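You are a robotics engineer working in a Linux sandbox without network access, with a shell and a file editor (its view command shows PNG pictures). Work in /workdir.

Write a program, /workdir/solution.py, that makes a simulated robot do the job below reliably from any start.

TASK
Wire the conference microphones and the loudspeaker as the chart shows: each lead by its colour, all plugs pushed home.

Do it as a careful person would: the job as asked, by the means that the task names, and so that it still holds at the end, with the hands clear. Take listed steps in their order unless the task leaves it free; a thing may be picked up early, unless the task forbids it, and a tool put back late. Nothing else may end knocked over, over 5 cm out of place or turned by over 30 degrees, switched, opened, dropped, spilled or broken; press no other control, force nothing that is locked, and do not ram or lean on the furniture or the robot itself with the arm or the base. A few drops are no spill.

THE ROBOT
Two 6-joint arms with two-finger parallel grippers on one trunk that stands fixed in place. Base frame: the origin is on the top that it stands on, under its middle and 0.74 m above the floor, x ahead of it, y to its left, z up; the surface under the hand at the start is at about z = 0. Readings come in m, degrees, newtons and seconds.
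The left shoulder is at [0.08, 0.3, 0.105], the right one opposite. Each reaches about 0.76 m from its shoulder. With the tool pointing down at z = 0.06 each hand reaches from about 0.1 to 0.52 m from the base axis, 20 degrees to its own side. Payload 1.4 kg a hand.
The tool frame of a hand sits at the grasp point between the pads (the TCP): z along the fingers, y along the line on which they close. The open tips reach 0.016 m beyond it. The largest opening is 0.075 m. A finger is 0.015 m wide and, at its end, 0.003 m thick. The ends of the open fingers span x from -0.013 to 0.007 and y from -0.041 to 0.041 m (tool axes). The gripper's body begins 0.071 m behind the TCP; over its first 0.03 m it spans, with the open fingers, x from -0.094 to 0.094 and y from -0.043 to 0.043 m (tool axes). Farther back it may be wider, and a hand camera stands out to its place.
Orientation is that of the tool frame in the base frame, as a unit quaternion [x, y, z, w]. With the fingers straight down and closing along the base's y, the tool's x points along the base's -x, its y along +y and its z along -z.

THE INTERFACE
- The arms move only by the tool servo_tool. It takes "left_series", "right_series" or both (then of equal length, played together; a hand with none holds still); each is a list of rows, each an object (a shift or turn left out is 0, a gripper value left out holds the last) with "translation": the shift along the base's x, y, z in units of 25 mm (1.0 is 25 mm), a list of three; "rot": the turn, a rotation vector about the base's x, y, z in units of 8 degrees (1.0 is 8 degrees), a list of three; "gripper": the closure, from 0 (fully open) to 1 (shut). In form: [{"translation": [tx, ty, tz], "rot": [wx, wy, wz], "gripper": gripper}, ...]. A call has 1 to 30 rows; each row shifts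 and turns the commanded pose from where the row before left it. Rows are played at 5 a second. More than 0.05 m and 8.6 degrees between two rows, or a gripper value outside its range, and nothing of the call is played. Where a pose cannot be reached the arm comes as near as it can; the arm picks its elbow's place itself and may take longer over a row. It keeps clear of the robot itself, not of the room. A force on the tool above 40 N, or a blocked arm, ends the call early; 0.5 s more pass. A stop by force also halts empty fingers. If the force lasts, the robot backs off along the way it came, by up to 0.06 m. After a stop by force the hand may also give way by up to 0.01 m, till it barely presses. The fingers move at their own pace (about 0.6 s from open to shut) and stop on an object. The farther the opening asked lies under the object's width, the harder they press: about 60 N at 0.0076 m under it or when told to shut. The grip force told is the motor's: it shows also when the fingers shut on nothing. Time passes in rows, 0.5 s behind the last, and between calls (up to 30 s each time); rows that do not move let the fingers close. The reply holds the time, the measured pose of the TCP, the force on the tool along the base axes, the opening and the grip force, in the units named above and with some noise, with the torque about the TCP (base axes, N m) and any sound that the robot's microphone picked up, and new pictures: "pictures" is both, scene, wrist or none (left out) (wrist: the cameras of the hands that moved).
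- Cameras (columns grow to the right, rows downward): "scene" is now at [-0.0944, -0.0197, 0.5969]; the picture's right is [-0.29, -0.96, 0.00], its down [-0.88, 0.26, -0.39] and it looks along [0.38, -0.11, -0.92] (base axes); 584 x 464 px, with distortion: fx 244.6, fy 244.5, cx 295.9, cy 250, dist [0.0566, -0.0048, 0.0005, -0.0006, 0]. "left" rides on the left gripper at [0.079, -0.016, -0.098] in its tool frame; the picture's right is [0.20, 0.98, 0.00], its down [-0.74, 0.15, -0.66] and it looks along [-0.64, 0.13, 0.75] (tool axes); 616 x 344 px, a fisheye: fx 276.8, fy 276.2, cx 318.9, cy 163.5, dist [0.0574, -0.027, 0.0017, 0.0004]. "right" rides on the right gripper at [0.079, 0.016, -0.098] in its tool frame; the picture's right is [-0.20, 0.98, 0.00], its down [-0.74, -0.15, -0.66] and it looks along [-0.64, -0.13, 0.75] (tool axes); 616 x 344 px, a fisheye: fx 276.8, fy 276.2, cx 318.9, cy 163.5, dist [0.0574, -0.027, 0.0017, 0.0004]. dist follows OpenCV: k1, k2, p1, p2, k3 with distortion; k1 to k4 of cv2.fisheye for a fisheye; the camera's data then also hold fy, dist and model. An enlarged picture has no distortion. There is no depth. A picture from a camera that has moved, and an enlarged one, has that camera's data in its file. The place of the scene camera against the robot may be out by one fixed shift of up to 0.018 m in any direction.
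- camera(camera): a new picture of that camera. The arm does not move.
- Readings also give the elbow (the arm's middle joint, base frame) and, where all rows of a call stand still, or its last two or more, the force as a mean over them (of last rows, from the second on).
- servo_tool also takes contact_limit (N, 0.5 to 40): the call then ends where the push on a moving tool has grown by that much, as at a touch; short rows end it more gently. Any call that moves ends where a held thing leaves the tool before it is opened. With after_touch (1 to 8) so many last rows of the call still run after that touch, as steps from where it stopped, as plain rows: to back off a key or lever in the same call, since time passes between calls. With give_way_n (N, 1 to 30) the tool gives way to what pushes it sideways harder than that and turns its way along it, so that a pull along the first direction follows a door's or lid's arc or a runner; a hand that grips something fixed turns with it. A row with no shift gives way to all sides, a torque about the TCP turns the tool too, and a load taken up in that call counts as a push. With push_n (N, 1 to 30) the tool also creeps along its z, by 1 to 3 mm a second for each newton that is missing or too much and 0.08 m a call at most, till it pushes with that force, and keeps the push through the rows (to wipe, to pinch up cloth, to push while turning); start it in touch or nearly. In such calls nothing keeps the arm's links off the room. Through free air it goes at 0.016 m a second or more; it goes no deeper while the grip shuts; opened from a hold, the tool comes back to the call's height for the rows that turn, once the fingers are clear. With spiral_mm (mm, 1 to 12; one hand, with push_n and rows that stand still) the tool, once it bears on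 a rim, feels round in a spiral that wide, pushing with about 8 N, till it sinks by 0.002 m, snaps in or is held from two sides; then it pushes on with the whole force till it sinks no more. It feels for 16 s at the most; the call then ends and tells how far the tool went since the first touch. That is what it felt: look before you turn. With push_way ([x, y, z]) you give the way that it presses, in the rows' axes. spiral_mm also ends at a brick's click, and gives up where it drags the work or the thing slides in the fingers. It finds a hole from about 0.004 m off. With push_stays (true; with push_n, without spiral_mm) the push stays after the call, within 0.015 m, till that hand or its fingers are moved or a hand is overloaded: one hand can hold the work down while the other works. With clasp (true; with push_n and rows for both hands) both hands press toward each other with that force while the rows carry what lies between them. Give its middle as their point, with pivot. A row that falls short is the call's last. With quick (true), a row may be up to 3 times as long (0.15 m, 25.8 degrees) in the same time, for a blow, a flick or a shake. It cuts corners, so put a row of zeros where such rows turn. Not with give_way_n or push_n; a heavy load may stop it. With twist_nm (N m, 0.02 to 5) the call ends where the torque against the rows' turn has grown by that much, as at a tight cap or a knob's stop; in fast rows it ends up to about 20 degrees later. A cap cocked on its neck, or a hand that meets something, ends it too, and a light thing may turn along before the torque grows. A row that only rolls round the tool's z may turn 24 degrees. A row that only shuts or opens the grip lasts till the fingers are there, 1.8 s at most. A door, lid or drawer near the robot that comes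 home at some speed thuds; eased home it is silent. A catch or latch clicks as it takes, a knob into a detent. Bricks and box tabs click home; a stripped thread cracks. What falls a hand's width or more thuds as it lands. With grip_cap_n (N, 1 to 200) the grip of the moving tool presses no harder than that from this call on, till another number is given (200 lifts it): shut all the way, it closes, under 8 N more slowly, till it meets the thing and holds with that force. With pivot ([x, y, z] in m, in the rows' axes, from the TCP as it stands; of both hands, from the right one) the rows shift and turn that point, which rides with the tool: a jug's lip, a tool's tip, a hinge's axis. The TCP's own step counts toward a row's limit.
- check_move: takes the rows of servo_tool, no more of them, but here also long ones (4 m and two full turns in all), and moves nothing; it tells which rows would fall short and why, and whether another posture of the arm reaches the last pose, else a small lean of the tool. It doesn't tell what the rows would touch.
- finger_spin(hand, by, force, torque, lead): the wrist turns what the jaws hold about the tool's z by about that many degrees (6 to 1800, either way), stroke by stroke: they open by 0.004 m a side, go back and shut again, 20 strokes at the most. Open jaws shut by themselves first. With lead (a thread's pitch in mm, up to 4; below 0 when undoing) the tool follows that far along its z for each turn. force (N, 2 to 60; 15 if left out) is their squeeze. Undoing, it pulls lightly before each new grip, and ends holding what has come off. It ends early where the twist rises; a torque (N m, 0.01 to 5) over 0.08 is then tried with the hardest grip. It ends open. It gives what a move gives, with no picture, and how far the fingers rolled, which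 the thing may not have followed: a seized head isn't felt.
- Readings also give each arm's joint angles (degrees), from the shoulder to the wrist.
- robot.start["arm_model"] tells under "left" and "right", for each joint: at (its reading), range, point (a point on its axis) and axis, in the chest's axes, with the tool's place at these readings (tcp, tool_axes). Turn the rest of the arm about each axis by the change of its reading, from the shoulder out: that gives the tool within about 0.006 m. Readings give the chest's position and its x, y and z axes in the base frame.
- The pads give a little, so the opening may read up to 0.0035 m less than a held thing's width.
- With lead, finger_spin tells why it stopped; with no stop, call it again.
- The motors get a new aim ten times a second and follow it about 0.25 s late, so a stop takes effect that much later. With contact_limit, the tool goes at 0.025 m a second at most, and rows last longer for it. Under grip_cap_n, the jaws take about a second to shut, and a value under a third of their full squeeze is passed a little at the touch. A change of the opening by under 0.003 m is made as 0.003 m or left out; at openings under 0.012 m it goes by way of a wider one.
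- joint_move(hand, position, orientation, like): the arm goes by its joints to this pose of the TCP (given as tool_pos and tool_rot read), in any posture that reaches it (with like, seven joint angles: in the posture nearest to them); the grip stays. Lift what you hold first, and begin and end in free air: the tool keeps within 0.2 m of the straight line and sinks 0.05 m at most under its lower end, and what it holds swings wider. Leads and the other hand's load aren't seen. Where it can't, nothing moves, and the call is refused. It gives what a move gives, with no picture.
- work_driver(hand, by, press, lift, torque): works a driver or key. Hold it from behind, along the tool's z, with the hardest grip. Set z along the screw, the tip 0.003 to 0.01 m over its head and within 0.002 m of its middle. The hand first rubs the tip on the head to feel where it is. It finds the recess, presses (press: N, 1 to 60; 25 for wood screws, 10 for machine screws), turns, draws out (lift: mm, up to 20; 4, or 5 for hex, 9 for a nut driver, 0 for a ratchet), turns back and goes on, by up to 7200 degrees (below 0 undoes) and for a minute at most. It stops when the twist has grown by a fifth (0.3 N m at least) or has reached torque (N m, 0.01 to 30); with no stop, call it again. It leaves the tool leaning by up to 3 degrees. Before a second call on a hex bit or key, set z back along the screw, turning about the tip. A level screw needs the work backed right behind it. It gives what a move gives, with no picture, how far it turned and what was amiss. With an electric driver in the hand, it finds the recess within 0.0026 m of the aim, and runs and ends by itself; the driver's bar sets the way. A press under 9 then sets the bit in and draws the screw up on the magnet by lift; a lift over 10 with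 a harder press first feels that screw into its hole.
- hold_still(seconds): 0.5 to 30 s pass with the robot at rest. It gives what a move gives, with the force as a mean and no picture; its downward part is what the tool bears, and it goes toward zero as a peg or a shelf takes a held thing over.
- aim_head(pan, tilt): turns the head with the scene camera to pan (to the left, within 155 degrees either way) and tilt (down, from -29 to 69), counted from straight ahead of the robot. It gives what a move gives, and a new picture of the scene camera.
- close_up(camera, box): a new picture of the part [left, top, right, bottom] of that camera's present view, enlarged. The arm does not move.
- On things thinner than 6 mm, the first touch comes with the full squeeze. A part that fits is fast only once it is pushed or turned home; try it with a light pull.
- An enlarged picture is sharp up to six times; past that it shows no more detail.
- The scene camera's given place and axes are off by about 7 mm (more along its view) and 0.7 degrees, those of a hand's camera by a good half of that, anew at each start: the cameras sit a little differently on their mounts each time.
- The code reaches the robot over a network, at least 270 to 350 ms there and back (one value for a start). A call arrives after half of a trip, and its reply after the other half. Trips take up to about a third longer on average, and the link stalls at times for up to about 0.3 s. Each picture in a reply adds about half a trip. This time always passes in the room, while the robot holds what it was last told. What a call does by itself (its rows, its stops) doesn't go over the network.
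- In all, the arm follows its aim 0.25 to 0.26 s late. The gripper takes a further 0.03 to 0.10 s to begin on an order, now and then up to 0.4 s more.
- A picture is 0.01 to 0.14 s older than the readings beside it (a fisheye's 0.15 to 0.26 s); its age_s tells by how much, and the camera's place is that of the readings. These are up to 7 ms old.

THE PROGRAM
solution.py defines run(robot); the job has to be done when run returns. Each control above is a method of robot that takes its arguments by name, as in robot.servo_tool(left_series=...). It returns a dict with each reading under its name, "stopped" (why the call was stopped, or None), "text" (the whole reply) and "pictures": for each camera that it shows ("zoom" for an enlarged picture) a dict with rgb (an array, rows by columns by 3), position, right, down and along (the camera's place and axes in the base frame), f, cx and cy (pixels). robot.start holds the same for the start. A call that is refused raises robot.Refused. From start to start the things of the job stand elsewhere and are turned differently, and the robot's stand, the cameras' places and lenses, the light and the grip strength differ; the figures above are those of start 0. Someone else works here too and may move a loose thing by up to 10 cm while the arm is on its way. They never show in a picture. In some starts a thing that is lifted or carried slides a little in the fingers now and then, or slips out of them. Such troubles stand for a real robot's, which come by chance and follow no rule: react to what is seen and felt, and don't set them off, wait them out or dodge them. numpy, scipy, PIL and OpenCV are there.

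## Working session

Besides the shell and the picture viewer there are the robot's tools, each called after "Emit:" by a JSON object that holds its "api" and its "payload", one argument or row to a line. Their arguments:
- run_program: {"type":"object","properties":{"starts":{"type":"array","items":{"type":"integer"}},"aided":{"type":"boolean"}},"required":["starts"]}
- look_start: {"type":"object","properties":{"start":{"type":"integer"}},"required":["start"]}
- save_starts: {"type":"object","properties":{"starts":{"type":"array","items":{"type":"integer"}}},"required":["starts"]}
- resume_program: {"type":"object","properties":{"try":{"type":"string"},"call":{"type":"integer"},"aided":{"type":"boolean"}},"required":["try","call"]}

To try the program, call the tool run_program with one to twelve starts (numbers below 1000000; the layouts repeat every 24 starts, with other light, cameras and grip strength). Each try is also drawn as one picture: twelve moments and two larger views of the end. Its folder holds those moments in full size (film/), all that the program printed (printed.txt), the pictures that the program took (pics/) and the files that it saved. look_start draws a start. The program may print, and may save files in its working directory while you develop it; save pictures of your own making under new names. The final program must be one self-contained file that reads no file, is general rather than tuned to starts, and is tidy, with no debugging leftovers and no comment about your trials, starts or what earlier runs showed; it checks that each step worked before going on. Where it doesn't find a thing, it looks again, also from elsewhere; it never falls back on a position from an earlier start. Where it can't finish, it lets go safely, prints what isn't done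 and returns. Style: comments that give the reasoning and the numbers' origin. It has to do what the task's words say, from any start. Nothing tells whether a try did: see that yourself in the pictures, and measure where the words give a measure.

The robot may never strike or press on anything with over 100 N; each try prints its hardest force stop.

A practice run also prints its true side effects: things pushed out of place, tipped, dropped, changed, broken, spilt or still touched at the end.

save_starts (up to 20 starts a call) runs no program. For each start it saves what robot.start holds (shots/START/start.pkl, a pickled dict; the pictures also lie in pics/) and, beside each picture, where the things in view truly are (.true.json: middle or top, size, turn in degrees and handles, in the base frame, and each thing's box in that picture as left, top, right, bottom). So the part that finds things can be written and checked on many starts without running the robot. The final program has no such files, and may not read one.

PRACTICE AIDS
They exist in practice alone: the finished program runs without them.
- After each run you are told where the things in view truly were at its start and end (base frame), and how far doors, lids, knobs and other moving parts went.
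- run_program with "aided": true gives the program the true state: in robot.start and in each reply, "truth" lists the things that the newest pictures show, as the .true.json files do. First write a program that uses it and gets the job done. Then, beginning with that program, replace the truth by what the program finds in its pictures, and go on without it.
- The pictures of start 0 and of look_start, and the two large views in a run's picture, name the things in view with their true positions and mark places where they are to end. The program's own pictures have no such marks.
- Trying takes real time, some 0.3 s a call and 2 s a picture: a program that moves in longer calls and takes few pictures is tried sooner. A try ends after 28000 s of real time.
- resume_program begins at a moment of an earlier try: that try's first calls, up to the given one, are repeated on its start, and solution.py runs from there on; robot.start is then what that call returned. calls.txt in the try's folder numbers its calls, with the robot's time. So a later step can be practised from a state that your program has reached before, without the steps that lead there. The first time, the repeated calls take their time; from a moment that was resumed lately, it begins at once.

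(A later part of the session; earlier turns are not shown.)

Emit:
{"api": "run_program", "payload": {
  "starts": [491,500,503,502,481,480,483,484,486,489,490,492]
}}

```text
start 491: the program ran to its end; ended at 1335 s after 522 calls; force stops 0; side effects: none; picture: runs/048_start491/film.png
truly, at the start (base frame, m): white lead middle [0.212, 0.288, 0.003]; white plug middle [0.31, 0.291, 0.008], turned -110.0 degrees; white plug middle [0.286, 0.223, 0.008], turned -110.0 degrees; red lead middle [0.248, 0.089, 0.003]; red plug middle [0.325, 0.148, 0.008], turned -75.0 degrees; red plug middle [0.345, 0.078, 0.008], turned -75.0 degrees; blue lead middle [0.202, -0.152, 0.005]; blue plug middle [0.287, -0.108, 0.008], turned -85.0 degrees; blue plug middle [0.295, -0.179, 0.008], turned -85.0 degrees; yellow lead middle [0.209, -0.276, 0.003]; yellow plug middle [0.305, -0.288, 0.008], turned -117.0 degrees; yellow plug middle [0.273, -0.343, 0.008], turned -116.0 degrees; loudspeaker middle [0.471, 0.304, 0.076], turned -81.0 degrees; clerk microphone middle [0.479, -0.362, 0.115], turned -116.0 degrees; guest microphone middle [0.463, -0.2, 0.115], turned -90.0 degrees; control unit middle [0.456, 0.129, 0.021], turned -88.0 degrees
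truly, at the end (base frame, m): white lead middle [0.437, 0.228, 0.073]; white plug middle [0.425, 0.184, 0.048], turned 70.0 degrees; white plug middle [0.442, 0.3, 0.047], turned -103.0 degrees; red lead middle [0.436, 0.002, 0.085]; red plug middle [0.417, -0.022, 0.055], turned 0.0 degrees; red plug middle [0.429, 0.072, 0.055], turned 2.0 degrees; blue lead middle [0.439, -0.099, 0.109]; blue plug middle [0.434, -0.166, 0.055], turned 180.0 degrees; blue plug middle [0.418, -0.09, 0.055], turned 1.0 degrees; yellow lead middle [0.489, -0.295, 0.104]; yellow plug middle [0.434, -0.234, 0.055], turned 180.0 degrees; yellow plug middle [0.467, -0.319, 0.055], turned -26.0 degrees; loudspeaker middle [0.471, 0.304, 0.076], turned -81.0 degrees; guest microphone middle [0.463, -0.2, 0.115], turned -90.0 degrees; clerk microphone middle [0.479, -0.362, 0.115], turned -116.0 degrees; control unit middle [0.456, 0.129, 0.021], turned -88.0 degrees

start 500: the program ran to its end; ended at 1868 s after 706 calls; force stops 0; side effects: none; picture: runs/048_start500/film.png
truly, at the start (base frame, m): white lead middle [0.465, 0.451, 0.003]; white plug middle [0.546, 0.396, 0.008], turned -145.0 degrees; white plug middle [0.487, 0.356, 0.008], turned -145.0 degrees; red lead middle [0.387, 0.332, 0.003]; red plug middle [0.477, 0.298, 0.008], turned -132.0 degrees; red plug middle [0.429, 0.245, 0.008], turned -132.0 degrees; blue lead middle [0.243, 0.266, 0.003]; blue plug middle [0.31, 0.196, 0.008], turned -158.0 degrees; blue plug middle [0.243, 0.169, 0.008], turned -158.0 degrees; yellow lead middle [0.192, 0.103, 0.003]; yellow plug middle [0.281, 0.06, 0.008], turned -139.0 degrees; yellow plug middle [0.227, 0.013, 0.008], turned -139.0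 degrees; clerk microphone middle [0.272, -0.184, 0.115], turned -134.0 degrees; control unit middle [0.561, 0.189, 0.021], turned -135.0 degrees; chair microphone middle [0.433, 0.062, 0.115], turned -135.0 degrees; guest microphone middle [0.327, -0.045, 0.115], turned -135.0 degrees
truly, at the end (base frame, m): white lead middle [0.616, 0.248, 0.096]; white plug middle [0.683, 0.297, 0.047], turned 22.0 degrees; white plug middle [0.58, 0.249, 0.047], turned 21.0 degrees; red lead middle [0.492, 0.151, 0.096]; red plug middle [0.501, 0.17, 0.055], turned -45.0 degrees; red plug middle [0.437, 0.106, 0.055], turned 135.0 degrees; blue lead middle [0.373, 0.026, 0.068]; blue plug middle [0.331, 0.0, 0.055], turned 135.0 degrees; blue plug middle [0.389, 0.058, 0.055], turned -44.0 degrees; yellow lead middle [0.284, -0.132, 0.092]; yellow plug middle [0.283, -0.048, 0.055], turned 135.0 degrees; yellow plug middle [0.275, -0.139, 0.055], turned 136.0 degrees; clerk microphone middle [0.272, -0.184, 0.115], turned -134.0 degrees; guest microphone middle [0.327, -0.045, 0.115], turned -135.0 degrees; chair microphone middle [0.433, 0.062, 0.115], turned -135.0 degrees; control unit middle [0.561, 0.189, 0.021], turned -135.0 degrees

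start 503: the program ran to its end; ended at 2494 s after 856 calls; force stops 0; side effects: none; picture: runs/048_start503/film.png
truly, at the start (base frame, m): white lead middle [0.479, 0.446, 0.003]; white plug middle [0.537, 0.366, 0.008], turned -165.0 degrees; white plug middle [0.467, 0.348, 0.008], turned -165.0 degrees; red lead middle [0.331, 0.301, 0.003]; red plug middle [0.422, 0.269, 0.008], turned -131.0 degrees; red plug middle [0.375, 0.215, 0.008], turned -131.0 degrees; blue lead middle [0.2, 0.129, 0.003]; blue plug middle [0.291, 0.096, 0.008], turned -131.0 degrees; blue plug middle [0.243, 0.042, 0.008], turned -131.0 degrees; yellow lead middle [0.086, 0.016, 0.003]; yellow plug middle [0.183, 0.014, 0.008], turned -113.0 degrees; yellow plug middle [0.154, -0.052, 0.008], turned -113.0 degrees; clerk microphone middle [0.232, -0.159, 0.115], turned -144.0 degrees; control unit middle [0.561, 0.189, 0.021], turned -135.0 degrees; guest microphone middle [0.325, -0.041, 0.115], turned -131.0 degrees; chair microphone middle [0.433, 0.062, 0.115], turned -135.0 degrees
truly, at the end (base frame, m): white lead middle [0.479, 0.446, 0.003]; white plug middle [0.537, 0.366, 0.008], turned -165.0 degrees; white plug middle [0.467, 0.348, 0.008], turned -165.0 degrees; red lead middle [0.456, 0.108, 0.117]; red plug middle [0.437, 0.106, 0.055], turned 135.0 degrees; red plug middle [0.5, 0.17, 0.055], turned -45.0 degrees; blue lead middle [0.344, 0.005, 0.082]; blue plug middle [0.325, 0.002, 0.055], turned 140.0 degrees; blue plug middle [0.389, 0.058, 0.055], turned -45.0 degrees; yellow lead middle [0.259, -0.107, 0.101]; yellow plug middle [0.242, -0.116, 0.055], turned 126.0 degrees; yellow plug middle [0.281, -0.049, 0.055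], turned -40.0 degrees; clerk microphone middle [0.232, -0.159, 0.115], turned -144.0 degrees; guest microphone middle [0.326, -0.042, 0.115], turned -130.0 degrees; chair microphone middle [0.433, 0.062, 0.115], turned -135.0 degrees; control unit middle [0.561, 0.189, 0.021], turned -135.0 degrees

start 502: the program ran to its end; ended at 1982 s after 796 calls; force stops 1, the hardest at 40 N; side effects: none; picture: runs/048_start502/film.png
truly, at the start (base frame, m): white lead middle [0.222, 0.251, 0.004]; white plug middle [0.318, 0.262, 0.008], turned -105.0 degrees; white plug middle [0.301, 0.188, 0.007], turned -109.0 degrees; red lead middle [0.247, 0.133, 0.003]; red plug middle [0.343, 0.146, 0.008], turned -104.0 degrees; red plug middle [0.326, 0.076, 0.008], turned -104.0 degrees; blue lead middle [0.189, -0.105, 0.003]; blue plug middle [0.283, -0.086, 0.008], turned -100.0 degrees; blue plug middle [0.271, -0.157, 0.008], turned -100.0 degrees; yellow lead middle [0.233, -0.386, 0.003]; yellow plug middle [0.324, -0.354, 0.008], turned -93.0 degrees; yellow plug middle [0.321, -0.426, 0.008], turned -93.0 degrees; loudspeaker middle [0.462, 0.244, 0.076], turned -88.0 degrees; guest microphone middle [0.454, -0.252, 0.115], turned -87.0 degrees; clerk microphone middle [0.463, -0.41, 0.115], turned -90.0 degrees; control unit middle [0.46, 0.082, 0.021], turned -91.0 degrees
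truly, at the end (base frame, m): white lead middle [0.436, 0.197, 0.104]; white plug middle [0.434, 0.243, 0.047], turned -152.0 degrees; white plug middle [0.432, 0.139, 0.047], turned 66.0 degrees; red lead middle [0.454, -0.008, 0.077]; red plug middle [0.429, 0.027, 0.055], turned -1.0 degrees; red plug middle [0.434, -0.066, 0.055], turned -1.0 degrees; blue lead middle [0.438, -0.192, 0.118]; blue plug middle [0.434, -0.134, 0.055], turned 0.0 degrees; blue plug middle [0.424, -0.22, 0.055], turned -178.0 degrees; yellow lead middle [0.371, -0.277, 0.043]; yellow plug middle [0.298, -0.316, 0.01], turned 67.0 degrees; yellow plug middle [0.427, -0.287, 0.055], turned 3.0 degrees; loudspeaker middle [0.462, 0.244, 0.076], turned -88.0 degrees; guest microphone middle [0.454, -0.252, 0.115], turned -87.0 degrees; clerk microphone middle [0.471, -0.405, 0.115], turned -96.0 degrees; chair microphone middle [0.463, -0.1, 0.115], turned -90.0 degrees

start 481: the program ran to its end; ended at 1414 s after 532 calls; force stops 0; side effects: none; picture: runs/048_start481/film.png
truly, at the start (base frame, m): white lead middle [0.189, 0.273, 0.003]; white plug middle [0.281, 0.306, 0.008], turned -92.0 degrees; white plug middle [0.278, 0.234, 0.008], turned -92.0 degrees; red lead middle [0.219, 0.085, 0.006]; red plug middle [0.307, 0.132, 0.008], turned -84.0 degrees; red plug middle [0.309, 0.061, 0.008], turned -82.0 degrees; blue lead middle [0.237, -0.045, 0.005]; blue plug middle [0.332, -0.021, 0.008], turned -95.0 degrees; blue plug middle [0.322, -0.091, 0.008], turned -97.0 degrees; yellow lead middle [0.256, -0.285, 0.003]; yellow plug middle [0.308, -0.204, 0.008], turned -55.0 degrees; yellow plug middle [0.349, -0.263, 0.008], turned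 -55.0 degrees; loudspeaker middle [0.472, 0.301, 0.076], turned -88.0 degrees; clerk microphone middle [0.459, -0.357, 0.115], turned -89.0 degrees; control unit middle [0.463, 0.13, 0.021], turned -90.0 degrees; guest microphone middle [0.463, -0.2, 0.115], turned -90.0 degrees
truly, at the end (base frame, m): white lead middle [0.441, 0.225, 0.077]; white plug middle [0.443, 0.3, 0.047], turned -128.0 degrees; white plug middle [0.434, 0.186, 0.047], turned 67.0 degrees; red lead middle [0.458, 0.019, 0.077]; red plug middle [0.434, 0.074, 0.055], turned -180.0 degrees; red plug middle [0.434, -0.016, 0.055], turned 179.0 degrees; blue lead middle [0.431, -0.132, 0.067]; blue plug middle [0.435, -0.084, 0.056], turned 0.0 degrees; blue plug middle [0.435, -0.166, 0.055], turned -180.0 degrees; yellow lead middle [0.438, -0.255, 0.105]; yellow plug middle [0.43, -0.324, 0.055], turned 1.0 degrees; yellow plug middle [0.434, -0.234, 0.055], turned 0.0 degrees; loudspeaker middle [0.472, 0.301, 0.076], turned -88.0 degrees; clerk microphone middle [0.459, -0.357, 0.115], turned -89.0 degrees; guest microphone middle [0.463, -0.2, 0.115], turned -90.0 degrees; control unit middle [0.463, 0.13, 0.021], turned -90.0 degrees

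start 480: the program ran to its end; ended at 2020 s after 738 calls; force stops 1, the hardest at 40 N; side effects: none; picture: runs/048_start480/film.png
truly, at the start (base frame, m): white lead middle [0.245, 0.212, 0.003]; white plug middle [0.341, 0.229, 0.008], turned -102.0 degrees; white plug middle [0.327, 0.158, 0.008], turned -102.0 degrees; red lead middle [0.225, 0.022, 0.003]; red plug middle [0.322, 0.015, 0.008], turned -116.0 degrees; red plug middle [0.29, -0.05, 0.008], turned -116.0 degrees; blue lead middle [0.231, -0.159, 0.003]; blue plug middle [0.317, -0.114, 0.008], turned -85.0 degrees; blue plug middle [0.324, -0.186, 0.008], turned -85.0 degrees; yellow lead middle [0.261, -0.361, 0.003]; yellow plug middle [0.335, -0.299, 0.008], turned -72.0 degrees; yellow plug middle [0.357, -0.368, 0.008], turned -72.0 degrees; loudspeaker middle [0.501, 0.245, 0.076], turned -90.0 degrees; guest microphone middle [0.462, -0.241, 0.115], turned -88.0 degrees; clerk microphone middle [0.482, -0.395, 0.115], turned -80.0 degrees; control unit middle [0.455, 0.08, 0.021], turned -93.0 degrees
truly, at the end (base frame, m): white lead middle [0.454, 0.182, 0.068]; white plug middle [0.472, 0.245, 0.047], turned 63.0 degrees; white plug middle [0.428, 0.137, 0.047], turned 45.0 degrees; red lead middle [0.46, -0.036, 0.113]; red plug middle [0.423, 0.025, 0.055], turned 177.0 degrees; red plug middle [0.434, -0.066, 0.055], turned 0.0 degrees; blue lead middle [0.441, -0.141, 0.11]; blue plug middle [0.431, -0.208, 0.055], turned -178.0 degrees; blue plug middle [0.434, -0.134, 0.055], turned 0.0 degrees; yellow lead middle [0.433, -0.302, 0.084]; yellow plug middle [0.434, -0.276, 0.055], turned -178.0 degrees; yellow plug middle [0.447, -0.367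, 0.055], turned 10.0 degrees; guest microphone middle [0.462, -0.241, 0.115], turned -88.0 degrees; loudspeaker middle [0.501, 0.245, 0.076], turned -90.0 degrees; clerk microphone middle [0.482, -0.395, 0.115], turned -80.0 degrees; chair microphone middle [0.463, -0.1, 0.115], turned -90.0 degrees

start 483: the program ran to its end; ended at 1230 s after 480 calls; force stops 1, the hardest at 40 N; side effects: none; picture: runs/048_start483/film.png
truly, at the start (base frame, m): white lead middle [0.186, 0.178, 0.003]; white plug middle [0.275, 0.218, 0.008], turned -87.0 degrees; white plug middle [0.278, 0.146, 0.008], turned -87.0 degrees; red lead middle [0.236, 0.019, 0.003]; red plug middle [0.309, 0.082, 0.008], turned -71.0 degrees; red plug middle [0.332, 0.014, 0.008], turned -71.0 degrees; blue lead middle [0.218, -0.132, 0.003]; blue plug middle [0.308, -0.095, 0.008], turned -90.0 degrees; blue plug middle [0.308, -0.167, 0.008], turned -90.0 degrees; yellow lead middle [0.233, -0.309, 0.003]; yellow plug middle [0.327, -0.286, 0.008], turned -99.0 degrees; yellow plug middle [0.317, -0.358, 0.008], turned -98.0 degrees; loudspeaker middle [0.518, 0.249, 0.076], turned -79.0 degrees; guest microphone middle [0.463, -0.25, 0.115], turned -90.0 degrees; clerk microphone middle [0.46, -0.389, 0.115], turned -88.0 degrees; control unit middle [0.463, 0.08, 0.021], turned -90.0 degrees
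truly, at the end (base frame, m): white lead middle [0.489, 0.186, 0.097]; white plug middle [0.49, 0.243, 0.047], turned 70.0 degrees; white plug middle [0.434, 0.136, 0.047], turned 55.0 degrees; red lead middle [0.43, 0.008, 0.089]; red plug middle [0.434, 0.024, 0.055], turned 0.0 degrees; red plug middle [0.432, -0.065, 0.055], turned -179.0 degrees; blue lead middle [0.441, -0.144, 0.108]; blue plug middle [0.434, -0.216, 0.055], turned -180.0 degrees; blue plug middle [0.432, -0.133, 0.055], turned 1.0 degrees; yellow lead middle [0.441, -0.309, 0.093]; yellow plug middle [0.434, -0.284, 0.055], turned -179.0 degrees; yellow plug middle [0.429, -0.356, 0.055], turned -177.0 degrees; guest microphone middle [0.463, -0.25, 0.115], turned -90.0 degrees; loudspeaker middle [0.518, 0.249, 0.076], turned -79.0 degrees; clerk microphone middle [0.459, -0.389, 0.115], turned -87.0 degrees; chair microphone middle [0.461, -0.099, 0.115], turned -90.0 degrees

start 484: the program ran to its end; ended at 1263 s after 485 calls; force stops 1, the hardest at 40 N; side effects: none; picture: runs/048_start484/film.png
truly, at the start (base frame, m): white lead middle [0.216, 0.167, 0.003]; white plug middle [0.295, 0.221, 0.008], turned -77.0 degrees; white plug middle [0.315, 0.152, 0.008], turned -80.0 degrees; red lead middle [0.239, 0.018, 0.003]; red plug middle [0.328, 0.053, 0.008], turned -91.0 degrees; red plug middle [0.328, -0.018, 0.008], turned -90.0 degrees; blue lead middle [0.176, -0.095, 0.003]; blue plug middle [0.272, -0.082, 0.008], turned -104.0 degrees; blue plug middle [0.255, -0.152, 0.008], turned -104.0 degrees; yellow lead middle [0.176, -0.253, 0.003]; yellow plug middle [0.264, -0.212, 0.008], turned -87.0 degrees; yellow plug middle [0.267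, -0.284, 0.008], turned -87.0 degrees; loudspeaker middle [0.46, 0.307, 0.076], turned -87.0 degrees; clerk microphone middle [0.481, -0.346, 0.115], turned -100.0 degrees; guest microphone middle [0.46, -0.194, 0.115], turned -85.0 degrees; control unit middle [0.463, 0.13, 0.021], turned -90.0 degrees
truly, at the end (base frame, m): white lead middle [0.456, 0.23, 0.106]; white plug middle [0.431, 0.305, 0.047], turned 69.0 degrees; white plug middle [0.434, 0.186, 0.047], turned 63.0 degrees; red lead middle [0.435, 0.055, 0.1]; red plug middle [0.434, 0.074, 0.055], turned 0.0 degrees; red plug middle [0.428, -0.011, 0.055], turned 174.0 degrees; blue lead middle [0.424, -0.143, 0.093]; blue plug middle [0.422, -0.078, 0.055], turned -4.0 degrees; blue plug middle [0.428, -0.163, 0.055], turned -176.0 degrees; yellow lead middle [0.458, -0.282, 0.114]; yellow plug middle [0.433, -0.23, 0.055], turned 5.0 degrees; yellow plug middle [0.459, -0.307, 0.055], turned 169.0 degrees; loudspeaker middle [0.46, 0.307, 0.076], turned -87.0 degrees; clerk microphone middle [0.481, -0.346, 0.115], turned -100.0 degrees; guest microphone middle [0.46, -0.194, 0.115], turned -85.0 degrees; control unit middle [0.463, 0.13, 0.021], turned -90.0 degrees

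start 486: the program ran to its end; ended at 1744 s after 677 calls; force stops 0; side effects: none; picture: runs/048_start486/film.png
truly, at the start (base frame, m): white lead middle [0.229, 0.337, 0.003]; white plug middle [0.326, 0.338, 0.008], turned -111.0 degrees; white plug middle [0.301, 0.271, 0.008], turned -111.0 degrees; red lead middle [0.226, 0.149, 0.003]; red plug middle [0.319, 0.175, 0.008], turned -96.0 degrees; red plug middle [0.312, 0.104, 0.008], turned -96.0 degrees; blue lead middle [0.227, -0.051, 0.003]; blue plug middle [0.324, -0.051, 0.008], turned -112.0 degrees; blue plug middle [0.297, -0.118, 0.008], turned -112.0 degrees; yellow lead middle [0.178, -0.261, 0.003]; yellow plug middle [0.275, -0.26, 0.008], turned -111.0 degrees; yellow plug middle [0.249, -0.327, 0.008], turned -111.0 degrees; loudspeaker middle [0.468, 0.312, 0.076], turned -85.0 degrees; clerk microphone middle [0.451, -0.35, 0.115], turned -88.0 degrees; control unit middle [0.463, 0.13, 0.021], turned -90.0 degrees; guest microphone middle [0.459, -0.193, 0.115], turned -92.0 degrees
truly, at the end (base frame, m): white lead middle [0.445, 0.243, 0.096]; white plug middle [0.434, 0.186, 0.047], turned 68.0 degrees; white plug middle [0.439, 0.31, 0.047], turned 50.0 degrees; red lead middle [0.407, -0.018, 0.102]; red plug middle [0.37, -0.077, 0.055], turned -153.0 degrees; red plug middle [0.434, 0.074, 0.055], turned 0.0 degrees; blue lead middle [0.415, -0.157, 0.143]; blue plug middle [0.397, -0.202, 0.056], turned -163.0 degrees; blue plug middle [0.448, -0.133, 0.066], turned -65.0 degrees; yellow lead middle [0.42, -0.284, 0.078]; yellow plug middle [0.417, -0.267, 0.055], turned 18.0 degrees; yellow plug middle [0.417, -0.326, 0.055], turned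 7.0 degrees; guest microphone middle [0.435, -0.226, 0.115], turned -73.0 degrees; clerk microphone middle [0.45, -0.357, 0.115], turned -83.0 degrees; loudspeaker middle [0.468, 0.312, 0.076], turned -85.0 degrees; chair microphone middle [0.411, -0.094, 0.115], turned -63.0 degrees

start 489: the program ran to its end; ended at 1235 s after 469 calls; force stops 0; side effects: none; picture: runs/048_start489/film.png
truly, at the start (base frame, m): white lead middle [0.252, 0.3, 0.003]; white plug middle [0.337, 0.349, 0.008], turned -82.0 degrees; white plug middle [0.348, 0.278, 0.008], turned -82.0 degrees; red lead middle [0.221, 0.089, 0.003]; red plug middle [0.292, 0.154, 0.008], turned -69.0 degrees; red plug middle [0.318, 0.087, 0.008], turned -69.0 degrees; blue lead middle [0.204, -0.128, 0.003]; blue plug middle [0.293, -0.091, 0.008], turned -89.0 degrees; blue plug middle [0.294, -0.163, 0.008], turned -89.0 degrees; yellow lead middle [0.172, -0.301, 0.003]; yellow plug middle [0.264, -0.27, 0.008], turned -93.0 degrees; yellow plug middle [0.26, -0.342, 0.008], turned -93.0 degrees; loudspeaker middle [0.478, 0.304, 0.076], turned -84.0 degrees; clerk microphone middle [0.478, -0.359, 0.115], turned -97.0 degrees; guest microphone middle [0.463, -0.2, 0.115], turned -90.0 degrees; control unit middle [0.463, 0.13, 0.021], turned -90.0 degrees
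truly, at the end (base frame, m): white lead middle [0.463, 0.224, 0.109]; white plug middle [0.449, 0.301, 0.047], turned 130.0 degrees; white plug middle [0.434, 0.186, 0.047], turned 65.0 degrees; red lead middle [0.431, 0.051, 0.093]; red plug middle [0.418, -0.013, 0.056], turned 3.0 degrees; red plug middle [0.434, 0.074, 0.055], turned -180.0 degrees; blue lead middle [0.435, -0.139, 0.068]; blue plug middle [0.422, -0.082, 0.056], turned -176.0 degrees; blue plug middle [0.434, -0.166, 0.055], turned -1.0 degrees; yellow lead middle [0.467, -0.295, 0.127]; yellow plug middle [0.453, -0.322, 0.055], turned -7.0 degrees; yellow plug middle [0.433, -0.234, 0.055], turned 0.0 degrees; loudspeaker middle [0.478, 0.304, 0.076], turned -84.0 degrees; clerk microphone middle [0.478, -0.359, 0.115], turned -97.0 degrees; guest microphone middle [0.463, -0.2, 0.115], turned -91.0 degrees; control unit middle [0.463, 0.13, 0.021], turned -90.0 degrees

start 490: the program ran to its end; ended at 1228 s after 471 calls; force stops 0; side effects: none; picture: runs/048_start490/film.png
truly, at the start (base frame, m): white lead middle [0.209, 0.329, 0.003]; white plug middle [0.305, 0.314, 0.008], turned -120.0 degrees; white plug middle [0.269, 0.252, 0.008], turned -120.0 degrees; red lead middle [0.232, 0.16, 0.003]; red plug middle [0.327, 0.177, 0.008], turned -102.0 degrees; red plug middle [0.312, 0.106, 0.008], turned -102.0 degrees; blue lead middle [0.23, -0.073, 0.003]; blue plug middle [0.286, 0.005, 0.008], turned -57.0 degrees; blue plug middle [0.325, -0.055, 0.008], turned -57.0 degrees; yellow lead middle [0.25, -0.28, 0.003]; yellow plug middle [0.341, -0.247, 0.008], turned -92.0 degrees; yellow plug middle [0.338, -0.319, 0.008], turned -92.0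 degrees; loudspeaker middle [0.476, 0.356, 0.076], turned -88.0 degrees; guest microphone middle [0.463, -0.15, 0.115], turned -90.0 degrees; clerk microphone middle [0.472, -0.297, 0.115], turned -94.0 degrees; control unit middle [0.463, 0.18, 0.021], turned -90.0 degrees
truly, at the end (base frame, m): white lead middle [0.431, 0.262, 0.098]; white plug middle [0.434, 0.236, 0.047], turned 67.0 degrees; white plug middle [0.447, 0.355, 0.047], turned -116.0 degrees; red lead middle [0.439, 0.104, 0.095]; red plug middle [0.434, 0.034, 0.055], turned 0.0 degrees; red plug middle [0.434, 0.124, 0.055], turned -180.0 degrees; blue lead middle [0.465, -0.089, 0.109]; blue plug middle [0.434, -0.034, 0.055], turned 180.0 degrees; blue plug middle [0.434, -0.116, 0.055], turned 0.0 degrees; yellow lead middle [0.46, -0.24, 0.109]; yellow plug middle [0.434, -0.184, 0.055], turned 0.0 degrees; yellow plug middle [0.445, -0.261, 0.055], turned 176.0 degrees; loudspeaker middle [0.476, 0.356, 0.076], turned -88.0 degrees; clerk microphone middle [0.472, -0.297, 0.115], turned -94.0 degrees; guest microphone middle [0.463, -0.15, 0.115], turned -90.0 degrees; control unit middle [0.463, 0.18, 0.021], turned -90.0 degrees

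start 492: the program ran to its end; ended at 1375 s after 525 calls; force stops 0; side effects: none; picture: runs/048_start492/film.png
truly, at the start (base frame, m): white lead middle [0.249, 0.293, 0.003]; white plug middle [0.331, 0.346, 0.008], turned -78.0 degrees; white plug middle [0.345, 0.276, 0.008], turned -78.0 degrees; red lead middle [0.223, 0.098, 0.003]; red plug middle [0.311, 0.138, 0.008], turned -88.0 degrees; red plug middle [0.314, 0.066, 0.008], turned -88.0 degrees; blue lead middle [0.135, -0.065, 0.003]; blue plug middle [0.229, -0.04, 0.008], turned -97.0 degrees; blue plug middle [0.22, -0.112, 0.008], turned -97.0 degrees; yellow lead middle [0.232, -0.321, 0.003]; yellow plug middle [0.323, -0.289, 0.008], turned -93.0 degrees; yellow plug middle [0.32, -0.361, 0.008], turned -93.0 degrees; loudspeaker middle [0.464, 0.308, 0.076], turned -87.0 degrees; clerk microphone middle [0.482, -0.361, 0.115], turned -105.0 degrees; guest microphone middle [0.463, -0.2, 0.115], turned -90.0 degrees; control unit middle [0.463, 0.13, 0.021], turned -90.0 degrees
truly, at the end (base frame, m): white lead middle [0.45, 0.218, 0.104]; white plug middle [0.435, 0.306, 0.047], turned 66.0 degrees; white plug middle [0.434, 0.186, 0.047], turned 64.0 degrees; red lead middle [0.447, 0.051, 0.107]; red plug middle [0.434, 0.074, 0.055], turned 0.0 degrees; red plug middle [0.432, -0.008, 0.055], turned 174.0 degrees; blue lead middle [0.456, -0.146, 0.095]; blue plug middle [0.425, -0.076, 0.055], turned -6.0 degrees; blue plug middle [0.434, -0.166, 0.055], turned 0.0 degrees; yellow lead middle [0.462, -0.252, 0.103]; yellow plug middle [0.434, -0.234, 0.055], turned -180.0 degrees; yellow plug middle [0.463, -0.321, 0.055], turned -16.0 degrees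; loudspeaker middle [0.464, 0.308, 0.076], turned -87.0 degrees; guest microphone middle [0.463, -0.2, 0.115], turned -90.0 degrees; clerk microphone middle [0.482, -0.361, 0.115], turned -105.0 degrees; control unit middle [0.463, 0.13, 0.021], turned -90.0 degrees
```

```bash
cd /workdir; python summ.py 048
```

```text
== 480 L0
   28:r Pl>>OPrTIH>I!131H 
   141:b ok
   251:w Pl>>OPr!304OPrOPrTIH>IH 
   404:y Pr>>OOPlOPlTILL  [489] right camera does not show GUEST
   505:y Pr>>O!548  [549] far right hand no longer holds yellow plug [550] right hand no longer holds yellow plug
   559:y Pr>>OPlOPlTI!659H>>>IH 
   END 8 t=2013
== 481 L1 28:r ok 136:b ok
   256:w Pl>>OPrTIH>L  [350] left hand out of reach, approached as far as arm can
   362:w Pl>>IH 
   422:y ok END 8 t=1408
== 483 L3 28:r ok 143:b ok
   247:w Pl>>OPrTI!320H>I!352H 
   362:y Pr>>OPlTI!437H>IH 
   END 8 t=1223
== 484 L4
   28:r Pl>>OPr!80OPrTIH>IH 
   154:b Pr>>OPlTIH>I!256H 
   266:w Pl>>OPrTIH>I!366H 
   376:y ok END 8 t=1256
== 486 L6
   28:r Pl>>OOOPrTIH>IH 
   165:b ok
   281:w Pl>>(pop330)OPrTIH>IH  REVIEW CHAIR 94 mm 17 deg {('CHAIR', 'OUT')}
   415:b Pl  [427] left hand cannot get at blue plug
   434:b Pl  [446] left hand cannot get at blue plug
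   453:b   [463] blue plug cannot be got at
   469:b Pl  [481] left hand cannot get at blue plug
   488:y ok
   602:b Pl  [636] left hand does not get to plug
   645:b   [646] blue plug cannot be got at
   653:b   [654] blue plug cannot be got at
   661:b   [662] blue plug cannot be got at
   669:b   [670] blue plug cannot be got at
   END 7 t=1729
== 489 L9 28:r ok
   141:b Pr>>OPlTI!217H>IH 
   254:w Pl>>OPrTIH>I!352H 
   362:y ok END 8 t=1228
== 490 L10 28:b ok 140:r ok 246:y ok 352:w ok END 8 t=1222
== 491 L11 28:r ok
   153:b Pr>>OOOPlTIH>IH 
   295:w ok 403:y ok END 8 t=1330
== 492 L12 28:r ok 136:b ok
   242:w Pl>>OPrTI!313nH>  [332] right hand no longer holds white plug
   341:w Pl>>I!392H 
   403:y ok END 8 t=1369
== 500 L20
   31:y Pl>>OPrOPrL  [117] far there is no place to lay lead out with this grip [118] there is no place to lay lead out with this grip
   130:y Pl>>OOPrTIH>IH 
   270:b Pl>>OPrOPrTIH>IH 
   425:r ok
   537:w Pl>>OPrTInH>I!694H 
   END 8 t=1862
== 502 L22 28:r ok 181:b ok 302:w ok
   411:y Pr>>OOPlTInH>!518L  [518] stopped in row 19 (right hand): force on tool passed i
   530:y Pl  [533] left hand cannot get at yellow plug
   540:y Pl  [547] left hand cannot get at yellow plug
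   555:y Pr  [578] plug has moved away from right hand
   586:y Pr  [604] right hand does not get to plug
   612:y Pr  [626] plug has moved away from right hand
   634:y Pr  [660] right hand does not get to plug
   668:y Pr>L  [692] hands cannot meet
   703:y Pr  [724] right hand does not get to plug
   733:y Pr>L  [782] left camera does not show yellow plug
   END 7 t=1976
== 503 L23
   31:y Pl>>OOPrTIH>IH 
   175:b Pl>>OPrOPrOPrOPrOPrOPrL  [383] far right hand cannot get other blue plug [384] right hand cannot get other blue plug
   398:b Pl>>OPrOOPrOOOPrL  [508] far right hand cannot get other blue plug [509] right hand cannot get other blue plug
   522:b Pl>>OOL  [578] far there is no place to lay lead out with this grip [579] there is no place to lay lead out with this grip
   591:b Pl>>OOPrTIH>IH 
   726:r ok END 6 t=2488
```

```bash
cd /workdir; ls; wc -l src/*.py; ls runs | tail -5
```

```text
bad.py
big.py
blk.py
build.sh
chk.py
ci.py
dev.py
drift.py
ends.py
exp
fits.py
hf.py
lays.py
lib.py
lib_048.py
lib_old.py
lo.py
nn.sh
o1.txt
o2.txt
old
p.py
pics
pr.py
pushes.py
raw.py
refit.py
rep.py
runs
sb.py
sheet.py
shots
snaps.py
solution.py
src
src_v1
src_v2
src_v3
src_v4
src_v5
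src_v6
src_v7
src_v8
src_v9
start0
state.py
summ.py
sweeps.py
t10.py
t11.py
t12.py
t13.py
t14.py
t15.py
t16.py
t17.py
t18.py
t19.py
t20.py
t21.py
t22.py
t23.py
t24.py
t25.py
t3.py
t30.py
t31.py
t32.py
t33.py
t34.py
t35.py
t36.py
t37.py
t38.py
t39.py
t40.py
t41.py
t42.py
t43.py
t44.py
t5.py
t50.py
t51.py
t52.py
t53.py
t54.py
t55.py
t56.py
t57.py
t58.py
t59.py
t6.py
t60.py
t61.py
t62.py
t63.py
t64.py
t65.py
t66.py
t67.py
t68.py
t69.py
t7.py
t70.py
t71.py
t72.py
t73.py
t74.py
t75.py
t76.py
t77.py
t78.pkl
t78.py
t79.py
t8.py
t9.py
truthlib.py
tx.py
v
zz.py
   132 src/00_head.py
   148 src/10_arm.py
   191 src/20_rig.py
   100 src/30_view.py
   336 src/40_fit.py
   140 src/50_units.py
    58 src/55_chart.py
   133 src/60_bench.py
   452 src/70_plan.py
   134 src/80_sight.py
   321 src/85_hands.py
   185 src/87_plugging.py
   279 src/90_job.py
  2609 total
048_start491
048_start492
048_start500
048_start502
048_start503
```

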